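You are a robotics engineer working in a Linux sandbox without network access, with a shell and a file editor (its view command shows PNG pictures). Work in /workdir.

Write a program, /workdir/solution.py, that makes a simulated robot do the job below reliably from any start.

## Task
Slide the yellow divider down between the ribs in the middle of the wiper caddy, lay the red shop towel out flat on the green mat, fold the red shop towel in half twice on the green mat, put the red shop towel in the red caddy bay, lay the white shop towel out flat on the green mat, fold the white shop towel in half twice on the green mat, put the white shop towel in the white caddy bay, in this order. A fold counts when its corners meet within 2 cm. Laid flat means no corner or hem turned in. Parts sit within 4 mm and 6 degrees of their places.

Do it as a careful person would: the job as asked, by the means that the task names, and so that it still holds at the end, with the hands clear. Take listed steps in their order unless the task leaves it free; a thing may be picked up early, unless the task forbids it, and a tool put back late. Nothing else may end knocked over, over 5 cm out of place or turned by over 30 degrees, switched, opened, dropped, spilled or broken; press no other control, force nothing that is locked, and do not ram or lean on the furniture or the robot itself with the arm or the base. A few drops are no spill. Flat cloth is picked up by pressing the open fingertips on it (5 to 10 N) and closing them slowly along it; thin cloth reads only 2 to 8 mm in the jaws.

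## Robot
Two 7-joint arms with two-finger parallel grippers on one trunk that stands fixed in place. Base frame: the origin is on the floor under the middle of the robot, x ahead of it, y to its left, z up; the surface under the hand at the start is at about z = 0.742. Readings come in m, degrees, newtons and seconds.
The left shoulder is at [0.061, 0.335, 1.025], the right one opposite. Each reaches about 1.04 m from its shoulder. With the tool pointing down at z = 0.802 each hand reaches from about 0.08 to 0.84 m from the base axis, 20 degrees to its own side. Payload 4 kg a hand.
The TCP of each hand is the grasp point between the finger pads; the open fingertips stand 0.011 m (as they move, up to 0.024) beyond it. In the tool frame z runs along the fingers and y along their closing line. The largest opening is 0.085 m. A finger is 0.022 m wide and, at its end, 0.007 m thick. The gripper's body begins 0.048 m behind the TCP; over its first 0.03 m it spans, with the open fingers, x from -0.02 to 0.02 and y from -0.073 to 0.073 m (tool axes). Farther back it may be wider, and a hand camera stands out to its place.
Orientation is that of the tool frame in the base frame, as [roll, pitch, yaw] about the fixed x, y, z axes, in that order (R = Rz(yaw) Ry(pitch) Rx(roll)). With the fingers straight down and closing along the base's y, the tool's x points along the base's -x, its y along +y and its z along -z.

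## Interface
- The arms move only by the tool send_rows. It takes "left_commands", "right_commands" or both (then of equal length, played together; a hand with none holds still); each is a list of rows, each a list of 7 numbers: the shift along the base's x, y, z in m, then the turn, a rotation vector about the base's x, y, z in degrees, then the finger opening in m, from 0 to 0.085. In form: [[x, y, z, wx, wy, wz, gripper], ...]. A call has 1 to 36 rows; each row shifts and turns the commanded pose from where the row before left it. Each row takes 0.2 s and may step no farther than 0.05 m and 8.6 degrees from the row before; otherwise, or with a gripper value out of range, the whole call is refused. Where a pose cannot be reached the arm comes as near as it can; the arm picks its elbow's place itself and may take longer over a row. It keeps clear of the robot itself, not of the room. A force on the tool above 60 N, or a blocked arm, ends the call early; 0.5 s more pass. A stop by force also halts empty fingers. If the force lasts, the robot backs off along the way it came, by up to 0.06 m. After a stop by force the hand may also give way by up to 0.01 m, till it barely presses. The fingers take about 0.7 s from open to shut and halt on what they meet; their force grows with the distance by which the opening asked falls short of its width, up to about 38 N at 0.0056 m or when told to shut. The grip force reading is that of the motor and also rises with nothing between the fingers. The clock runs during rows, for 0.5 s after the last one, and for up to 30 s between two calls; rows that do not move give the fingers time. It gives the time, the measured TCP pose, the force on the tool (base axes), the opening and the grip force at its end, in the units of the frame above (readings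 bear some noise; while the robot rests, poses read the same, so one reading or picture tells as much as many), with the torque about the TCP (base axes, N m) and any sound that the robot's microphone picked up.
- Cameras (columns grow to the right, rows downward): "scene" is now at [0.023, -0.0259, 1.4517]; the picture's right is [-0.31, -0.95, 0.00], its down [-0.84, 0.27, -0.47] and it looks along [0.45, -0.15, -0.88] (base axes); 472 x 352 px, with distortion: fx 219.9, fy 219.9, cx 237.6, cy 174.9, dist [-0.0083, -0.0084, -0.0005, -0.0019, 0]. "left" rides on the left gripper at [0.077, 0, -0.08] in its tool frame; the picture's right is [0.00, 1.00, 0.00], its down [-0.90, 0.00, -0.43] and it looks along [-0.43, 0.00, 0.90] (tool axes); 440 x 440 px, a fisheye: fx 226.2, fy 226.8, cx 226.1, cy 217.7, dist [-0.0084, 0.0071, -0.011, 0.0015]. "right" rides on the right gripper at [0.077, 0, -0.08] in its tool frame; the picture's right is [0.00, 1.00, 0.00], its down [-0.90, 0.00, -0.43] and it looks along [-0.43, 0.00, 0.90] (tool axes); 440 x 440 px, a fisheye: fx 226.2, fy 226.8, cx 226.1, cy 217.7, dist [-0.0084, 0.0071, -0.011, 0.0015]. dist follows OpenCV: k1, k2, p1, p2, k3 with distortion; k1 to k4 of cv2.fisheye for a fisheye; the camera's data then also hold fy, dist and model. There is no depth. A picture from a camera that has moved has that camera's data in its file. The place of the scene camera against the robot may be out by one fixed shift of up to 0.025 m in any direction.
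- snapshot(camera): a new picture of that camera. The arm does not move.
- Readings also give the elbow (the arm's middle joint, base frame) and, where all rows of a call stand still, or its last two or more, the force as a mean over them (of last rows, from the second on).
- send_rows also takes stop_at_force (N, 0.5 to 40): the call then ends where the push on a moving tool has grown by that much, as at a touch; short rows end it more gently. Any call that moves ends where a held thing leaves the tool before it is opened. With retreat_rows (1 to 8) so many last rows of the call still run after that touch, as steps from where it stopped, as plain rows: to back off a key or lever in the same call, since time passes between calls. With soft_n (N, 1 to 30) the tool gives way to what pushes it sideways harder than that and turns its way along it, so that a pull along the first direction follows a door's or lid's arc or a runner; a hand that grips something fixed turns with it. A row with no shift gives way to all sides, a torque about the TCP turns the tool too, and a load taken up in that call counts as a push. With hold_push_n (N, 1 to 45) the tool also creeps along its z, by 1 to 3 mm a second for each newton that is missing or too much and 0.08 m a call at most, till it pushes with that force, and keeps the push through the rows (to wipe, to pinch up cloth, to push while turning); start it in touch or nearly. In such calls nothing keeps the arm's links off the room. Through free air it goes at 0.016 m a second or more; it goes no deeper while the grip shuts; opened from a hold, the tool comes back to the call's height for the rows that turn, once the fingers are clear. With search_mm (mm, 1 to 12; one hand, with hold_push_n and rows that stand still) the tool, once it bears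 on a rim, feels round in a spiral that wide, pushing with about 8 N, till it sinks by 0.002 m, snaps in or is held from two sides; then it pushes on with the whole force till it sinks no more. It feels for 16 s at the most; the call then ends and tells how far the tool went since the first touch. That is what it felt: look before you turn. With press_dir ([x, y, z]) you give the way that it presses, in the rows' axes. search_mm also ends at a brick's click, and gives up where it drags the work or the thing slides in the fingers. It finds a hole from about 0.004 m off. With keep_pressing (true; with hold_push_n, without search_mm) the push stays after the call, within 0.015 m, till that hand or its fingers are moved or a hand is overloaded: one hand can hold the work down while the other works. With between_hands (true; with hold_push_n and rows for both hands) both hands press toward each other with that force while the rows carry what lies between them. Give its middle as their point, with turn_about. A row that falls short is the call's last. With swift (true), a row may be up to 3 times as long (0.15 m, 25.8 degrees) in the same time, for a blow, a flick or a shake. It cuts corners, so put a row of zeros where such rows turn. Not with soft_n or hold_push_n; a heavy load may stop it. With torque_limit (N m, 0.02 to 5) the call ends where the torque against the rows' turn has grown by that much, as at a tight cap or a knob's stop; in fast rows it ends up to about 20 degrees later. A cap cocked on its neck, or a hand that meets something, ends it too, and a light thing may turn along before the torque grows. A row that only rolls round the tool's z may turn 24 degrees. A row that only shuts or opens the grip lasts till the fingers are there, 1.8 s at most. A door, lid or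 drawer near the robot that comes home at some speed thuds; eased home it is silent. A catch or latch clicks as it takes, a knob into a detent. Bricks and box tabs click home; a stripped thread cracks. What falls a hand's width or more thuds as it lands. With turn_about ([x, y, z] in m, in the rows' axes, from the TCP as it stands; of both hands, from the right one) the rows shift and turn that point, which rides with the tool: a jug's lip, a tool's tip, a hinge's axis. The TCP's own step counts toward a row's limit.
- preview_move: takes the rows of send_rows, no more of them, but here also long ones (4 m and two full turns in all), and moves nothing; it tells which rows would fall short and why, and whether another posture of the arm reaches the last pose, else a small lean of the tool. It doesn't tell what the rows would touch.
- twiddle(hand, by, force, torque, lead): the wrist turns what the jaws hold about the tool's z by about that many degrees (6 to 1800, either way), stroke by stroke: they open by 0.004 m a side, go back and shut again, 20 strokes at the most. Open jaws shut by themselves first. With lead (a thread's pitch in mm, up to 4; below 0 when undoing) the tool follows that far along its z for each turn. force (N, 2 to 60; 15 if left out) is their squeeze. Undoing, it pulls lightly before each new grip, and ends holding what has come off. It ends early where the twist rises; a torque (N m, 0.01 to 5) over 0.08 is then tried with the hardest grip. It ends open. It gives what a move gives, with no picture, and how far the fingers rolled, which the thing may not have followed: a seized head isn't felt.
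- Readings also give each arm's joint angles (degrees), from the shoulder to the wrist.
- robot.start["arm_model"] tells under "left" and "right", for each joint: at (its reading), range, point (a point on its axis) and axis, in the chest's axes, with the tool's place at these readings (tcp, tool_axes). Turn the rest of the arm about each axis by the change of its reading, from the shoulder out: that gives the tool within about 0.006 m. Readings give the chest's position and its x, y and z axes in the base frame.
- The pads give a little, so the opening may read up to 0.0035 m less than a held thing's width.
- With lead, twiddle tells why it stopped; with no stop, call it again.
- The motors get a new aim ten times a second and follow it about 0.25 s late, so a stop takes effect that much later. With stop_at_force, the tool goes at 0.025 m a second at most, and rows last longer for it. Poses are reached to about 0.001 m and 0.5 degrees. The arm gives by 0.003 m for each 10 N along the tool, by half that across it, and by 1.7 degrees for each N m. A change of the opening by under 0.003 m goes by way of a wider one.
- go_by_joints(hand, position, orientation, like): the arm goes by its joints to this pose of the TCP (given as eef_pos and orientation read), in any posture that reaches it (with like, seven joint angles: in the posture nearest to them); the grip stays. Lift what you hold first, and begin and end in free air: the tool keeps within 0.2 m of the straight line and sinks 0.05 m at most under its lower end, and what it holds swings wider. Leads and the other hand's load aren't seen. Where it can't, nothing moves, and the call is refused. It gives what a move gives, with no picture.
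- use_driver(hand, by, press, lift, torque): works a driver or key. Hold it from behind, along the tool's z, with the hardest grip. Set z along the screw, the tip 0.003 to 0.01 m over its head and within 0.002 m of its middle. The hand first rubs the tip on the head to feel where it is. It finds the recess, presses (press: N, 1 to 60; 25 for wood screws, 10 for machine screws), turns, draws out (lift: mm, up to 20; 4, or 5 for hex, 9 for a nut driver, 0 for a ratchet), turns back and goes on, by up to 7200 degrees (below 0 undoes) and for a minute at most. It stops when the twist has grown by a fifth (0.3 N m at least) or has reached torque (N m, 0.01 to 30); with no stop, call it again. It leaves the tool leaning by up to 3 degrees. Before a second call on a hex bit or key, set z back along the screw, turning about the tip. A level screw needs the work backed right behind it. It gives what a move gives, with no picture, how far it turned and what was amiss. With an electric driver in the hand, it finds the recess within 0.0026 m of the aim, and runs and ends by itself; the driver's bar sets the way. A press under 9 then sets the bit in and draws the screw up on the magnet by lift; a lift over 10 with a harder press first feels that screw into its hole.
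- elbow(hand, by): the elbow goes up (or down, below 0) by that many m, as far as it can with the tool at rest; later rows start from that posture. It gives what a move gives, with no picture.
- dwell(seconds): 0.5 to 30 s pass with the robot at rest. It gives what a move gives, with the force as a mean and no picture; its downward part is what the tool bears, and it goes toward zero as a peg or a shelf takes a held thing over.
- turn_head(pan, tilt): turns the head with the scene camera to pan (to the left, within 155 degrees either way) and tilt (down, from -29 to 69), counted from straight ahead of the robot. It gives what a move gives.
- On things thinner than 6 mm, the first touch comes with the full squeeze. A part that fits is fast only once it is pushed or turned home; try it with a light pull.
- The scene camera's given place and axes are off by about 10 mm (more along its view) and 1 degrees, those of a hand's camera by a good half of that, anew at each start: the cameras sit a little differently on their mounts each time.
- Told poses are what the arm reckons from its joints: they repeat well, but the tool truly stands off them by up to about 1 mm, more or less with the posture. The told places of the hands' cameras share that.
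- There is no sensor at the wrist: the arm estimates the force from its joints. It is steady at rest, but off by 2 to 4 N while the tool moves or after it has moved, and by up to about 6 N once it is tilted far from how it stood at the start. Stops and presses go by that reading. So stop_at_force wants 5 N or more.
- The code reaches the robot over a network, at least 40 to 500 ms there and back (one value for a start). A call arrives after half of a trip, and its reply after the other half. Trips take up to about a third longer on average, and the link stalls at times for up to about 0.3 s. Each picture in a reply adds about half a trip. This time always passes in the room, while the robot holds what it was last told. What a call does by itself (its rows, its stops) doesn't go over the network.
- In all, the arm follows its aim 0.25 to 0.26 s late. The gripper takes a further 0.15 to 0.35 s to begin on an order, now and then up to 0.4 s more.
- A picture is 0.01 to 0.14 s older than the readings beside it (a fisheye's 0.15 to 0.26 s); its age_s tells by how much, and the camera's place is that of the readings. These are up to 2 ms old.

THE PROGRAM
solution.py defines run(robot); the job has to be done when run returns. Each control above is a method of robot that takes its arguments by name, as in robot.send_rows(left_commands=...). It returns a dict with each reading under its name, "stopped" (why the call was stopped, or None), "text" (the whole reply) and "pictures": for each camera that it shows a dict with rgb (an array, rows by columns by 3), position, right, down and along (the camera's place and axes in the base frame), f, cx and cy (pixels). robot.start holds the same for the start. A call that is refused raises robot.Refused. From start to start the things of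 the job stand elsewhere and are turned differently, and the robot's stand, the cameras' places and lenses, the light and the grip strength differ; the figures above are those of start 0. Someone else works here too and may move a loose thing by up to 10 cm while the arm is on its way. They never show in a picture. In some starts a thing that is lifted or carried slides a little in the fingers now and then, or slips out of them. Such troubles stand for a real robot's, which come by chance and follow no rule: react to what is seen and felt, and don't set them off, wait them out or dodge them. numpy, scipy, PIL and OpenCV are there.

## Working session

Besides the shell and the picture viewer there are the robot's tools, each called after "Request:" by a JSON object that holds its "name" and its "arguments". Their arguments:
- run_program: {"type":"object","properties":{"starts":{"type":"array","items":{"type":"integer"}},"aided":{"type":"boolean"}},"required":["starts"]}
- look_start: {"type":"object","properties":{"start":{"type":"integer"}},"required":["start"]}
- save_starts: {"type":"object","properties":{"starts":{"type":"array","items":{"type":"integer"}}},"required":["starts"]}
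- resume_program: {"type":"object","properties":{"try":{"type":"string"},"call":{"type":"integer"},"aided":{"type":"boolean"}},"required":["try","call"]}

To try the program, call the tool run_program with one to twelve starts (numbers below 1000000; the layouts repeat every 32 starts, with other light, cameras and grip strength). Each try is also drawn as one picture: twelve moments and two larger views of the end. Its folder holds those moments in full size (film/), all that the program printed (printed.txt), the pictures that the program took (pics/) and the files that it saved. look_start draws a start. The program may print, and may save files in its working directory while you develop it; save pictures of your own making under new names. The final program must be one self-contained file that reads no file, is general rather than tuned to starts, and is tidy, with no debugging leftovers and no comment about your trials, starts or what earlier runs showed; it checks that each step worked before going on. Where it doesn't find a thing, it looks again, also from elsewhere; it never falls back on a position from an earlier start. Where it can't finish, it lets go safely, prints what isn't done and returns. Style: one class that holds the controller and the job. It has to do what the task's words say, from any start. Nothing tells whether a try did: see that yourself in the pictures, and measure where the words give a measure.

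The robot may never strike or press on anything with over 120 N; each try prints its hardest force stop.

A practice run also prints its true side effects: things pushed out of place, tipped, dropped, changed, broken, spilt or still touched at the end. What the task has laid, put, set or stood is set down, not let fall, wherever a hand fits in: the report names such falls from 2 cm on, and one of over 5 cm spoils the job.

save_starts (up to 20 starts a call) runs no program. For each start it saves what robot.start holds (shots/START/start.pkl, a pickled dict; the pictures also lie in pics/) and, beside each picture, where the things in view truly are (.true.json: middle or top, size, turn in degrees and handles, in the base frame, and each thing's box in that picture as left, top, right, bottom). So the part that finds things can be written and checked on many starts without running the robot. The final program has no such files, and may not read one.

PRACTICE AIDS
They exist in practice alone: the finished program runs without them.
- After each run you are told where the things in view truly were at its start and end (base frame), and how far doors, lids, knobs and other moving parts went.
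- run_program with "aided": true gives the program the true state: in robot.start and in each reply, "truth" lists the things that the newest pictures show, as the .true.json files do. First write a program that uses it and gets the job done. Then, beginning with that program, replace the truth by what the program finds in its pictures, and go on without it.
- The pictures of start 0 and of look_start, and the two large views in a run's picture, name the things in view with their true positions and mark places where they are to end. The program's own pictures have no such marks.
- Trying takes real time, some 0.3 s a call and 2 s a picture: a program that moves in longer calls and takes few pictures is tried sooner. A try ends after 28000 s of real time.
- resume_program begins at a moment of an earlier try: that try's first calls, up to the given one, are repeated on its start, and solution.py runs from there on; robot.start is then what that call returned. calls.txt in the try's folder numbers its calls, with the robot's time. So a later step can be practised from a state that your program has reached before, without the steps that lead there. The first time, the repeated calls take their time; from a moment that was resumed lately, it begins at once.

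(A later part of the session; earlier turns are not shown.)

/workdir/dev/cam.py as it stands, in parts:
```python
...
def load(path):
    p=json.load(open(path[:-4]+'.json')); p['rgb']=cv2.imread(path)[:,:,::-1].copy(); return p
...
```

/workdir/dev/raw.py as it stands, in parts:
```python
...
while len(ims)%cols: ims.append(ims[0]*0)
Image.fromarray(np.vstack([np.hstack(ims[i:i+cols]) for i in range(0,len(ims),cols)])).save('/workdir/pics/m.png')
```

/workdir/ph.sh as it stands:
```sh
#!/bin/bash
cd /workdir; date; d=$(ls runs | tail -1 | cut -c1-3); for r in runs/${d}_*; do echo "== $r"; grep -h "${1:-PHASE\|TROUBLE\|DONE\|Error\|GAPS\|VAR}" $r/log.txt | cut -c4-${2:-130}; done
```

```bash
cd /workdir && ./ph.sh "PHASE\|TROUBLE\|Error\|VAR" 118 | grep -v "PHASE taken\|PHASE lifted\|PHASE in " | sed 's/PHASE //; s/  */ /g'
```

```text
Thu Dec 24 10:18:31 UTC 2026
== runs/086_start0
VAR {'DRAWN_IN': 0.01, 'HEM_PUSH': 6.0, 'HEM_GAP': 0.06, 'STOW_ASIDE': 0.012}
flat red t 205.8 sides [300. 298. 295. 296.] diag [422. 418.] z [1. 2. 5. 1.] top 0.75 open 0.99
F1 max 36 x [ 17 -14 -4 0] y [-140 -158 138 159] z [ 1 6 2 1] at [617 -111] top 0.755 0.54 gap 85.1
marks[137 153 9] max 307 x [ 26 -11 -8 -6] y [-141 -151 135 156] z [ 1 5 2 1] at [597 -109] top 0.
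marks[131 157 16] max 306 x [ 27 -10 -10 -8] y [-139 -151 134 155] z [ 1 5 3 1] at [593 -106] top 0.
marks[130 148 21] max 305 x [ 28 -8 -10 -10] y [-138 -150 134 154] z [ 1 5 3 1] at [588 -106] top 0.
pinched max 258 x [ 27 0 -12 -15] y [-106 -126 100 132] z [ 1 8 2 1] at [609 -96] top 0.776 0.46 gap
hanging max 63 x [ 24 -8 -4 -13] y [ 2 -5 14 -12] z [ 59 44 46 10] at [614 122] top 0.929 0.1 gap 1.8
F2 max 68 x [ 24 -11 -3 -10] y [-14 -30 4 38] z [ 1 1 3 1] at [614 4] top 0.763 0.31 gap 84.7 84
== runs/086_start1
VAR {'DRAWN_IN': 0.018, 'HEM_PUSH': 6.0, 'HEM_GAP': 0.06, 'STOW_ASIDE': 0.012}
flat red t 148.7 sides [297. 287. 298. 294.] diag [410. 422.] z [1. 1. 1. 3.] top 0.749 open 0.97
F1 max 7 x [ -6 -5 5 7] y [-149 -150 146 152] z [ 1 2 4 1] at [610 -66] top 0.757 0.5 gap 85.1 85
marks[144 141 20] max 301 x [ 6 -5 -3 1] y [-147 -147 139 154] z [ 1 2 3 1] at [587 -68] top 0.7
marks[141 130 29] max 297 x [ 8 -4 -6 2] y [-144 -145 137 152] z [ 1 2 4 1] at [586 -67] top 0.7
marks[139 117 32] max 294 x [ 9 -1 -7 -1] y [-142 -144 136 150] z [ 1 2 4 1] at [583 -66] top 0.7
pinched max 248 x [ 8 -0 -6 -2] y [-116 -120 110 128] z [ 1 2 3 1] at [598 -60] top 0.776 0.41 gap
hanging max 62 x [ 10 8 -11 -8] y [ -4 -17 14 6] z [ 57 63 32 8] at [606 131] top 0.934 0.09 gap 1.
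F2 max 57 x [ 8 7 -9 -5] y [-17 -25 10 31] z [ 3 2 2 1] at [604 11] top 0.767 0.3 gap 84.8 85.
hung max 40 x [ 6 4 -14 4] y [ -9 -11 16 3] z [ 42 46 30 9] at [684 -292] top 0.929 0.09 gap 84.8
stowed max 45 x [ 1 4 -13 7] y [-11 -20 7 25] z [ 3 3 4 3] at [690 -368] top 0.778 0.27 gap 84
== runs/086_start14
VAR {'DRAWN_IN': 0.018, 'HEM_PUSH': 10.0, 'HEM_GAP': 0.07, 'STOW_ASIDE': 0.012}
flat red t 153.6 sides [301. 288. 291. 294.] diag [416. 415.] z [1. 1. 1. 2.] top 0.75 open 0.97
F1 max 8 x [ 5 -2 -2 -0] y [-149 -147 145 152] z [ 1 2 3 1] at [610 -2] top 0.759 0.5 gap 85.3 85
marks[134 151 15] max 296 x [ 8 -2 -6 -1] y [-147 -139 136 149] z [ 1 2 4 1] at [589 -1] top 0.7
marks[130 143 23] max 286 x [ 8 -2 -6 0] y [-142 -134 130 144] z [ 1 2 3 1] at [588 -2] top 0.7
marks[127 137 26] max 280 x [ 8 -2 -6 0] y [-138 -130 128 142] z [ 1 2 3 1] at [586 -2] top 0.7
pinched max 209 x [ 9 -4 -7 3] y [-102 -97 92 107] z [ 1 2 3 1] at [609 0] top 0.782 0.4 gap 2
hanging max 34 x [ 8 -12 -1 4] y [ -6 -14 10 10] z [ 55 56 50 37] at [611 130] top 0.937 0.08 gap 2.
F2 max 28 x [ 3 -4 -5 5] y [ -4 -13 3 13] z [ 1 1 5 1] at [614 -2] top 0.765 0.27 gap 85.3 84
hung max 40 x [ 1 -11 6 3] y [-13 -6 19 1] z [ 29 32 52 20] at [733 -188] top 0.925 0.08 gap 85.3
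stowed max 21 x [ 4 -2 -4 3] y [ 2 -4 -8 12] z [ 4 3 7 6] at [739 -262] top 0.766 0.27 gap 85
== runs/086_start15
VAR {'DRAWN_IN': 0.01, 'HEM_PUSH': 6.0, 'HEM_GAP': 0.052, 'STOW_ASIDE': 0.012}
flat red t 153.9 sides [300. 294. 291. 297.] diag [421. 414.] z [1. 1. 1. 3.] top 0.75 open 0.98
F1 max 12 x [ 4 2 -2 -4] y [-146 -150 142 153] z [ 1 1 4 1] at [614 -111] top 0.758 0.51 gap 85.3
marks[139 152 17] max 297 x [ 6 -1 -2 -3] y [-146 -146 140 152] z [ 1 2 4 1] at [594 -110] top 0.
marks[135 126 26] max 293 x [ 10 2 -6 -6] y [-144 -144 138 150] z [ 1 2 4 1] at [588 -108] top 0.
pinched max 246 x [ 7 2 -4 -5] y [-117 -119 110 127] z [ 1 2 4 1] at [607 -104] top 0.774 0.42 ga
hanging max 55 x [ -3 2 0 0] y [ 4 -20 13 4] z [ 56 61 30 12] at [590 122] top 0.932 0.12 gap 2.
F2 max 66 x [-13 -14 14 13] y [-22 -26 16 34] z [ 1 1 4 1] at [581 8] top 0.775 0.29 gap 85.3 85
== runs/086_start18
VAR {'DRAWN_IN': 0.018, 'HEM_PUSH': 6.0, 'HEM_GAP': 0.052, 'STOW_ASIDE': 0.028}
flat red t 155.3 sides [302. 290. 294. 299.] diag [423. 415.] z [1. 1. 1. 4.] top 0.749 open 1.0
F1 max 9 x [ 3 -4 1 1] y [-150 -150 146 154] z [ 1 2 5 1] at [613 -160] top 0.757 0.51 gap 84.8 
marks[142 148 14] max 300 x [ 3 -10 2 6] y [-148 -142 140 152] z [ 1 2 5 1] at [600 -160] top 0.
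marks[139 148 20] max 295 x [ 3 -10 0 6] y [-146 -140 137 149] z [ 1 2 5 1] at [597 -158] top 0.
marks[137 147 24] max 290 x [ 4 -9 -1 6] y [-144 -138 134 146] z [ 1 2 6 1] at [595 -158] top 0.
marks[135 145 27] max 287 x [ 4 -9 -2 6] y [-142 -136 132 145] z [ 1 2 6 1] at [593 -157] top 0.
marks[134 138 31] max 283 x [ 5 -9 -2 6] y [-140 -134 131 143] z [ 1 2 6 1] at [590 -157] top 0.
pinched max 251 x [ -2 -4 -0 7] y [-126 -109 109 125] z [ 1 2 5 1] at [605 -159] top 0.772 0.44 ga
hanging max 192 x [-105 74 66 -35] y [-29 15 34 -20] z [ -1 51 38 -1] at [538 63] top 0.929 0.14 gap 
F2 max 263 x [-161 93 83 -14] y [ 31 -37 -21 27] z [ 4 2 5 -1] at [528 -3] top 0.781 0.42 gap 85.1 
== runs/086_start2
VAR {'DRAWN_IN': 0.01, 'HEM_PUSH': 10.0, 'HEM_GAP': 0.06, 'STOW_ASIDE': 0.012}
flat red t 137.3 sides [301. 289. 289. 295.] diag [420. 411.] z [1. 1. 5. 1.] top 0.751 open 0.97
F1 max 36 x [ 18 -13 -2 -2] y [-138 -157 134 162] z [ 1 4 2 1] at [615 -37] top 0.756 0.53 gap 85.1 
marks[139 151 5] max 305 x [ 22 -16 -2 -4] y [-140 -148 130 158] z [ 1 3 2 1] at [598 -34] top 0.7
marks[133 146 12] max 294 x [ 22 -16 -2 -4] y [-134 -142 125 152] z [ 1 3 2 1] at [598 -35] top 0.7
marks[130 143 16] max 288 x [ 20 -16 -2 -2] y [-130 -140 122 148] z [ 1 2 2 1] at [596 -36] top 0.7
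pinched max 249 x [ 13 -12 -1 0] y [-109 -118 95 131] z [ 1 4 2 1] at [615 -37] top 0.773 0.44 gap
hanging max 98 x [-28 15 38 -25] y [-20 10 28 -18] z [ 1 39 56 1] at [582 107] top 0.929 0.1 gap 2.3
F2 max 117 x [-28 28 46 -44] y [ 28 -24 -40 36] z [ 1 1 1 1] at [574 32] top 0.768 0.32 gap 85.1 8
== runs/086_start21
VAR {'DRAWN_IN': 0.01, 'HEM_PUSH': 10.0, 'HEM_GAP': 0.052, 'STOW_ASIDE': 0.028}
flat red t 163.3 sides [301. 289. 291. 299.] diag [420. 414.] z [1. 1. 1. 5.] top 0.748 open 0.98
F1 max 14 x [ 6 -2 -0 -3] y [-147 -151 142 155] z [ 1 2 6 1] at [613 -67] top 0.758 0.51 gap 85.2 
marks[143 132 23] max 287 x [ 4 -6 3 -1] y [-140 -140 134 147] z [ 1 2 6 1] at [590 -73] top 0.7
marks[138 124 27] max 276 x [ 2 -8 4 1] y [-134 -135 127 141] z [ 1 2 6 1] at [589 -74] top 0.7
pinched max 224 x [ 1 -6 2 2] y [-105 -107 95 117] z [ 1 2 6 1] at [611 -76] top 0.774 0.38 gap
hanging max 50 x [ 10 -0 -8 -1] y [-20 -24 25 18] z [ 40 43 49 40] at [597 139] top 0.932 0.13 gap 2.
F2 max 16 x [ 0 -4 -2 4] y [ 3 -9 1 5] z [ 1 1 7 2] at [602 6] top 0.774 0.24 gap 85.2 84
hung max 27 x [ -2 -2 -5 8] y [ -8 -12 16 4] z [ 47 48 51 49] at [798 -268] top 0.935 0.1 gap 85.2 
stowed max 13 x [ -1 0 -5 6] y [ 0 -4 2 1] z [ 3 3 11 4] at [801 -366] top 0.772 0.25 gap 85
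== runs/086_start23
VAR {'DRAWN_IN': 0.018, 'HEM_PUSH': 10.0, 'HEM_GAP': 0.052, 'STOW_ASIDE': 0.028}
flat red t 161.0 sides [301. 295. 294. 292.] diag [420. 416.] z [1. 1. 3. 3.] top 0.75 open 0.98
F1 max 9 x [ 4 0 -4 -1] y [-148 -149 145 153] z [ 1 3 4 1] at [615 -162] top 0.757 0.52 gap 85.3 
marks[140 110 22] max 301 x [ 16 10 -14 -10] y [-148 -147 143 152] z [ 1 2 4 1] at [584 -159] top 0.
marks[137 100 28] max 297 x [ 15 9 -15 -10] y [-146 -145 141 150] z [ 1 3 5 1] at [579 -158] top 0.
marks[129 100 32] max 297 x [ 16 10 -15 -10] y [-146 -145 141 150] z [ 1 3 5 1] at [574 -157] top 0.
pinched max 265 x [ 16 12 -16 -12] y [-128 -128 122 134] z [ 1 2 4 1] at [590 -154] top 0.771 0.45 ga
hanging max 127 x [-68 44 38 -15] y [-29 3 36 -11] z [ -1 40 27 -1] at [549 75] top 0.921 0.14 gap 2
F2 max 163 x [-87 67 52 -32] y [ 15 -39 -17 40] z [ -1 1 2 -1] at [525 7] top 0.772 0.35 gap 85.3 8
== runs/086_start3
VAR {'DRAWN_IN': 0.018, 'HEM_PUSH': 10.0, 'HEM_GAP': 0.06, 'STOW_ASIDE': 0.028}
flat red t 180.9 sides [295. 287. 296. 295.] diag [409. 421.] z [1. 1. 1. 2.] top 0.749 open 0.96
F1 max 6 x [ 1 0 -4 2] y [-152 -148 150 150] z [ 1 2 3 1] at [616 -30] top 0.758 0.51 gap 85.3 8
marks[144 144 10] max 301 x [ 9 5 -11 -2] y [-150 -146 146 150] z [ 1 2 4 1] at [594 -30] top 0.7
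marks[141 111 18] max 301 x [ 14 10 -16 -7] y [-150 -146 145 150] z [ 1 2 4 1] at [587 -27] top 0.7
pinched max 261 x [ 12 10 -14 -7] y [-130 -124 123 130] z [ 1 2 3 1] at [605 -25] top 0.772 0.44 gap
hanging max 163 x [-59 82 15 -37] y [-45 12 41 -9] z [ 1 60 18 1] at [543 118] top 0.92 0.13 gap 1.
F2 max 175 x [-82 92 24 -34] y [-13 -27 16 25] z [ 1 6 1 1] at [530 20] top 0.78 0.33 gap 85.3 85
== runs/086_start6
VAR {'DRAWN_IN': 0.01, 'HEM_PUSH': 6.0, 'HEM_GAP': 0.07, 'STOW_ASIDE': 0.028}
flat red t 178.6 sides [301. 292. 294. 293.] diag [424. 411.] z [1. 2. 1. 1.] top 0.75 open 1.0
F1 max 17 x [ 4 -2 -3 2] y [-146 -152 140 156] z [ 1 1 2 1] at [615 -8] top 0.757 0.52 gap 85.0 
marks[142 116 20] max 301 x [ 15 2 -10 -6] y [-145 -147 138 154] z [ 1 1 2 1] at [585 -4] top 0.7
marks[126 107 31] max 298 x [ 11 -3 -6 -1] y [-143 -145 136 153] z [ 1 1 2 1] at [578 -6] top 0.7
pinched max 240 x [ 8 -2 -8 1] y [-112 -118 108 122] z [ 1 1 2 1] at [603 -6] top 0.776 0.41 gap
hanging max 165 x [-90 46 59 -15] y [-41 5 -3 39] z [ 1 41 60 1] at [544 118] top 0.934 0.14 gap 2
F2 max 162 x [-89 55 72 -39] y [-14 -18 -28 60] z [ 1 8 1 1] at [536 20] top 0.773 0.34 gap 85.0 8
== runs/086_start7
VAR {'DRAWN_IN': 0.018, 'HEM_PUSH': 6.0, 'HEM_GAP': 0.07, 'STOW_ASIDE': 0.028}
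flat red t 187.2 sides [300. 291. 294. 295.] diag [412. 422.] z [1. 1. 5. 4.] top 0.751 open 0.97
F1 max 7 x [ 6 2 -4 -2] y [-149 -150 147 152] z [ 1 6 5 1] at [616 -59] top 0.758 0.51 gap 85.1 8
marks[139 140 12] max 296 x [ 6 3 -8 -2] y [-146 -146 144 150] z [ 1 6 5 1] at [592 -60] top 0.7
marks[134 126 19] max 287 x [ 7 3 -8 -2] y [-142 -142 140 144] z [ 1 6 5 1] at [589 -60] top 0.7
pinched max 211 x [ 0 -0 -4 4] y [-105 -105 104 106] z [ 1 3 5 1] at [618 -62] top 0.774 0.4 gap 
TROUBLE in fold_again the cloth could not be carried there
marks[100 100 31] max 47 x [ -0 -2 -8 10] y [-10 -24 22 14] z [ 1 1 1 1] at [618 -70] top 0.793 
marks[100 100 34] max 48 x [ -2 -2 -6 10] y [ -9 -28 20 18] z [ 1 1 1 1] at [613 -69] top 0.796 
marks[100 100 35] max 51 x [ -1 -1 -7 10] y [ -9 -31 20 19] z [ 1 1 1 1] at [608 -67] top 0.796 
marks[100 100 35] max 53 x [ -2 -1 -7 9] y [ -9 -32 21 19] z [ 1 1 1 1] at [604 -66] top 0.796 
marks[100 100 35] max 53 x [ -1 -1 -7 10] y [ -8 -32 21 20] z [ 1 1 1 1] at [599 -65] top 0.796 
pinched max 16 x [ -3 2 -6 7] y [ 2 -8 4 2] z [ 0 3 1 10] at [596 -62] top 0.795 0.12 gap 4.
hanging max 94 x [ 6 -23 3 15] y [ 6 -18 6 6] z [155 83 156 166] at [584 120] top 0.942 0.1 gap 4.2
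F2 max 74 x [ 8 -32 6 19] y [-21 40 -11 -9] z [ 1 13 6 9] at [574 -94] top 0.785 0.18 gap 85.1 85
== runs/086_start9
VAR {'DRAWN_IN': 0.01, 'HEM_PUSH': 10.0, 'HEM_GAP': 0.07, 'STOW_ASIDE': 0.012}
flat red t 173.3 sides [295. 294. 294. 297.] diag [413. 421.] z [1. 1. 1. 1.] top 0.749 open 0.97
F1 max 5 x [ 0 1 -3 1] y [-150 -149 148 150] z [ 1 1 2 1] at [618 -33] top 0.758 0.51 gap 85.2 8
marks[144 149 7] max 299 x [ -1 -1 -4 5] y [-149 -147 146 150] z [ 1 2 2 1] at [604 -33] top 0.7
marks[140 148 16] max 293 x [ -1 -1 -3 6] y [-146 -143 143 147] z [ 1 2 2 1] at [601 -32] top 0.7
marks[137 147 22] max 288 x [ -1 -1 -3 6] y [-144 -142 140 144] z [ 1 2 2 1] at [599 -32] top 0.7
marks[135 146 30] max 285 x [ -0 -0 -4 4] y [-142 -140 139 143] z [ 1 2 2 1] at [598 -31] top 0.7
pinched max 219 x [ -2 -0 -4 6] y [-111 -103 105 108] z [ 1 1 2 1] at [620 -30] top 0.779 0.42 gap
hanging max 194 x [-95 80 72 -58] y [-34 22 25 -14] z [ 1 62 46 1] at [547 92] top 0.934 0.14 gap 1
F2 max 239 x [-134 93 97 -57] y [ 31 -35 -30 35] z [ 1 1 2 1] at [534 21] top 0.77 0.4 gap 85.2 85
```

```bash
cd /workdir && f=""; for s in 9 18 6 14 21; do f="$f $(ls runs/086_start$s/v*hem_marks* | tail -1) $(ls runs/086_start$s/v*note* | head -2) "; done; cat > dev/rawc.py <<'E'
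# rawc.py COLS SIZE x0 y0 w files... : crops of the raw pictures
import pickle,sys,numpy as np,cv2
from PIL import Image
cols,size,x0,y0,w=map(int,sys.argv[1:6]); ims=[]
for f in sys.argv[6:]:
    v=pickle.load(open(f,'rb')); im=cv2.resize(np.ascontiguousarray(v['rgb'][y0:y0+w,x0:x0+w]),(size,size),interpolation=cv2.INTER_CUBIC)
    im=(255*(im/255.)**0.7).astype(np.uint8)
    cv2.putText(im,f.split('start')[-1][:24],(5,15),0,0.5,(255,255,0),1); ims.append(im)
while len(ims)%cols: ims.append(ims[0]*0)
Image.fromarray(np.vstack([np.hstack(ims[i:i+cols]) for i in range(0,len(ims),cols)])).save('/workdir/pics/m.png')
E
python3 dev/rawc.py 6 300 126 150 200 $f; for s in 9 7; do grep -A22 "DO fold_again" runs/086_start$s/log.txt | grep -v "PHASE\|shoot" | cut -c1-200 | tail -8; grep -A14 "PHASE pinched" runs/086_start$s/log.txt | head -3 | cut -c1-250; done
```

```text
[82] t=235.6 let_go<take_hold | l2 [0.4918, -0.0367, 0.7726] F=[-0.2, -0.8, -1.8] gap=1.6 g=26.8 j7=113
[84] t=237.9 carry<carry | l4 [0.4829, -0.0366, 0.7787] F=[0.2, -0.3, -0.9] gap=1.6 g=25.3 j7=112
[86] t=240.0 carry<carry | l3 [0.4775, -0.0363, 0.7784] F=[0.0, -0.2, -0.8] gap=1.6 g=26.3 j7=111
[88] t=242.0 carry<carry | l3 [0.4732, -0.0366, 0.7789] F=[0.2, -1.2, -0.6] gap=1.6 g=25.7 j7=111
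[90] t=244.7 fold_again<f | r6 [0.5793, -0.0347, 0.7612] F=[0.0, 0.6, 1.3] gap=70.1 g=0.2 j7=-18
[91] t=249.7 squeeze<fold_again | r18 [0.5816, -0.0337, 0.7685] F=[-0.2, -0.2, 9.7] gap=10.0 g=25.8 j7=-19
[92] t=251.0 let_go<take_hold | r2 [0.579, -0.0351, 0.7706] F=[1.1, 1.0, -0.4] gap=10.0 g=26.0 j7=-18
[94] t=256.4 carry<carry | l20 [0.4771, 0.1282, 0.9275] F=[0.9, -1.0, -0.5] gap=1.6 g=26.2 j7=134 | r20 [0.5897, 0.1256, 0.9271] F=[-1.2, -0.4, -0.5] gap=10.0 g=25.3 j7=-36
   PHASE pinched max 219 x [ -2  -0  -4   6] y [-111 -103 105 108] z [  1   1   2   1] at [620 -30] top 0.779 0.42 gap 1.6 10.0
[94] t=256.4 carry<carry | l20 [0.4771, 0.1282, 0.9275] F=[0.9, -1.0, -0.5] gap=1.6 g=26.2 j7=134 | r20 [0.5897, 0.1256, 0.9271] F=[-1.2, -0.4, -0.5] gap=10.0 g=25.3 j7=-36
[95] shoot right note
[104] t=310.4 let_go<take_hold | l2 [0.5125, -0.0532, 0.7745] F=[1.7, -0.6, 1.3] gap=4.9 g=16.5 j7=103
[106] t=312.8 carry<carry | l4 [0.5035, -0.0518, 0.7801] F=[1.2, 0.5, -1.3] gap=4.9 g=16.2 j7=103
[108] t=315.0 carry<carry | l2 [0.4979, -0.0519, 0.7802] F=[0.9, 1.0, -1.3] gap=4.9 g=16.3 j7=102
[110] t=317.3 carry<carry | l2 [0.4942, -0.0513, 0.78] F=[1.5, -1.6, -0.7] gap=4.9 g=16.0 j7=101
[112] t=319.4 carry<carry | l2 [0.4885, -0.0511, 0.78] F=[1.4, 0.4, -0.1] gap=4.9 g=15.6 j7=100
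[114] t=322.4 fold_again<f | r6 [0.593, -0.0589, 0.7617] F=[0.8, 0.0, 0.8] gap=70.3 g=0.1 j7=-22
[115] t=333.9 squeeze<fold_again | r18 [0.5949, -0.0566, 0.7684] F=[1.0, 1.9, 6.1] gap=6.5 g=4.5 j7=-22
[116] t=335.4 let_go<take_hold | r2 [0.5937, -0.0587, 0.7683] F=[1.8, 2.8, 0.1] gap=6.1 g=3.3 j7=-22
   PHASE pinched max 211 x [  0  -0  -4   4] y [-105 -105 104 106] z [  1   3   5   1] at [618 -62] top 0.774 0.4 gap 2.3 3.0
[91] t=271.8 carry<carry | l21 [0.4793, -0.0663, 0.9043] F=[3.1, 1.2, 1.3] gap=2.3 g=26.8 j7=109 | r21 [0.5903, -0.0664, 0.9119] F=[-3.3, 0.8, -3.6] gap=3.0 g=27.3 j7=-17 !! left hand out of reach, approached as far as the arm can: row 10 (row 10: th
   TROUBLE in fold_again the cloth could not be carried there
```

View /workdir/pics/m.png

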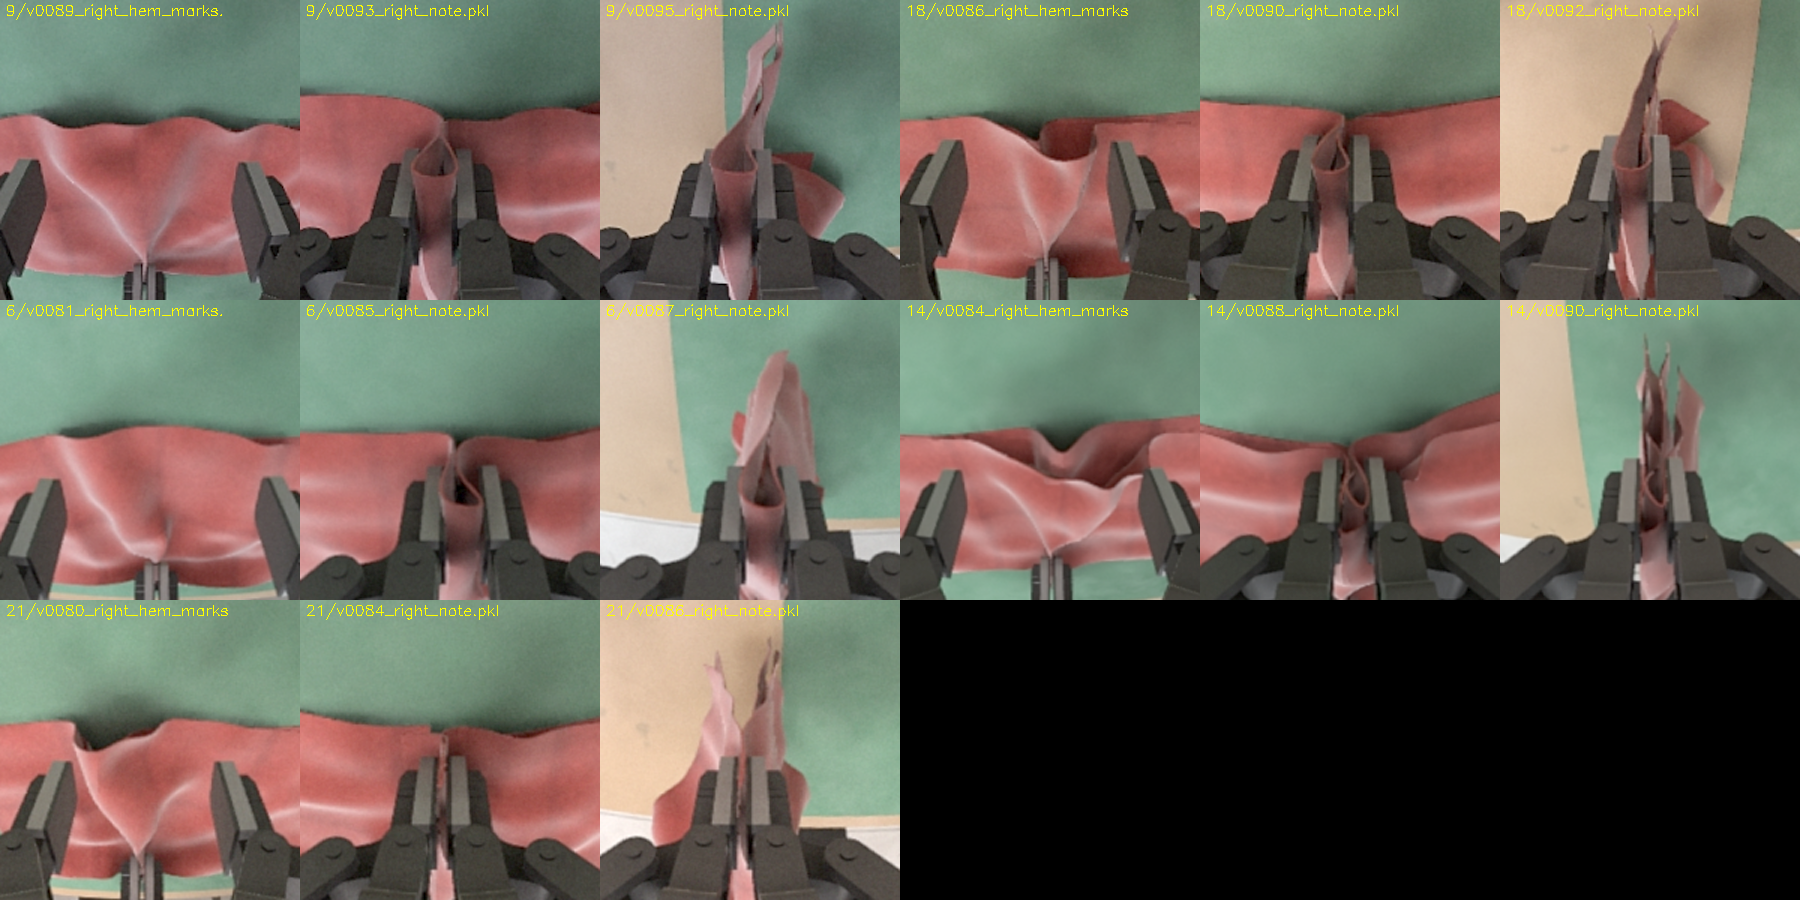

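```bash
cd /workdir && f=""; for s in 0 1 15 2 23 3; do f="$f $(ls runs/086_start$s/v*hem_marks* | tail -1) $(ls runs/086_start$s/v*note* | head -2) "; done; python3 dev/rawc.py 6 300 126 150 200 $f; for d in runs/086_*; do echo $d $(grep -h "PHASE pinched" $d/log.txt | sed 's/.*gap/gap/' | head -1) $(grep -h "PHASE hanging" $d/log.txt | sed 's/.*gap/gap/' | head -1) $(grep -h "PHASE F2" $d/log.txt | cut -c10-20); done; grep -h "out of reach" runs/086_start7/log.txt | cut -c180-600
```

```text
runs/086_start0 gap 1.8 2.8 gap 1.8 2.8 F2 max 68 x
runs/086_start1 gap 1.7 2.6 gap 1.7 2.6 F2 max 57 x
runs/086_start14 gap 2.5 9.2 gap 2.5 9.2 F2 max 28 x
runs/086_start15 gap 2.0 2.8 gap 2.0 2.8 F2 max 66 x
runs/086_start18 gap 1.6 9.2 gap 1.6 9.2 F2 max 263
runs/086_start2 gap 2.3 10.1 gap 2.3 10.1 F2 max 117
runs/086_start21 gap 2.4 3.2 gap 2.4 3.2 F2 max 16 x
runs/086_start23 gap 2.0 10.8 gap 2.0 10.8 F2 max 163
runs/086_start3 gap 1.6 9.6 gap 1.6 9.6 F2 max 175
runs/086_start6 gap 2.0 10.9 gap 2.0 10.9 F2 max 162
runs/086_start7 gap 2.3 3.0 gap 4.2 4.2 F2 max 74 x
runs/086_start9 gap 1.6 10.0 gap 1.6 10.0 F2 max 239
hand out of reach, approached as far as the arm can: row 10 (row 10: the arm would meet the other arm; short by 0.011 m and 0.0 degrees)
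 out of reach, approached as far as the arm can: row 2 (row 2: the arm would meet the other arm; short by 0.004 m and 0.0 degrees)
out of reach, approached as far as the arm can: row 1 (row 1: the arm would meet the other arm; short by 0.023 m and 0.0 degrees)
```

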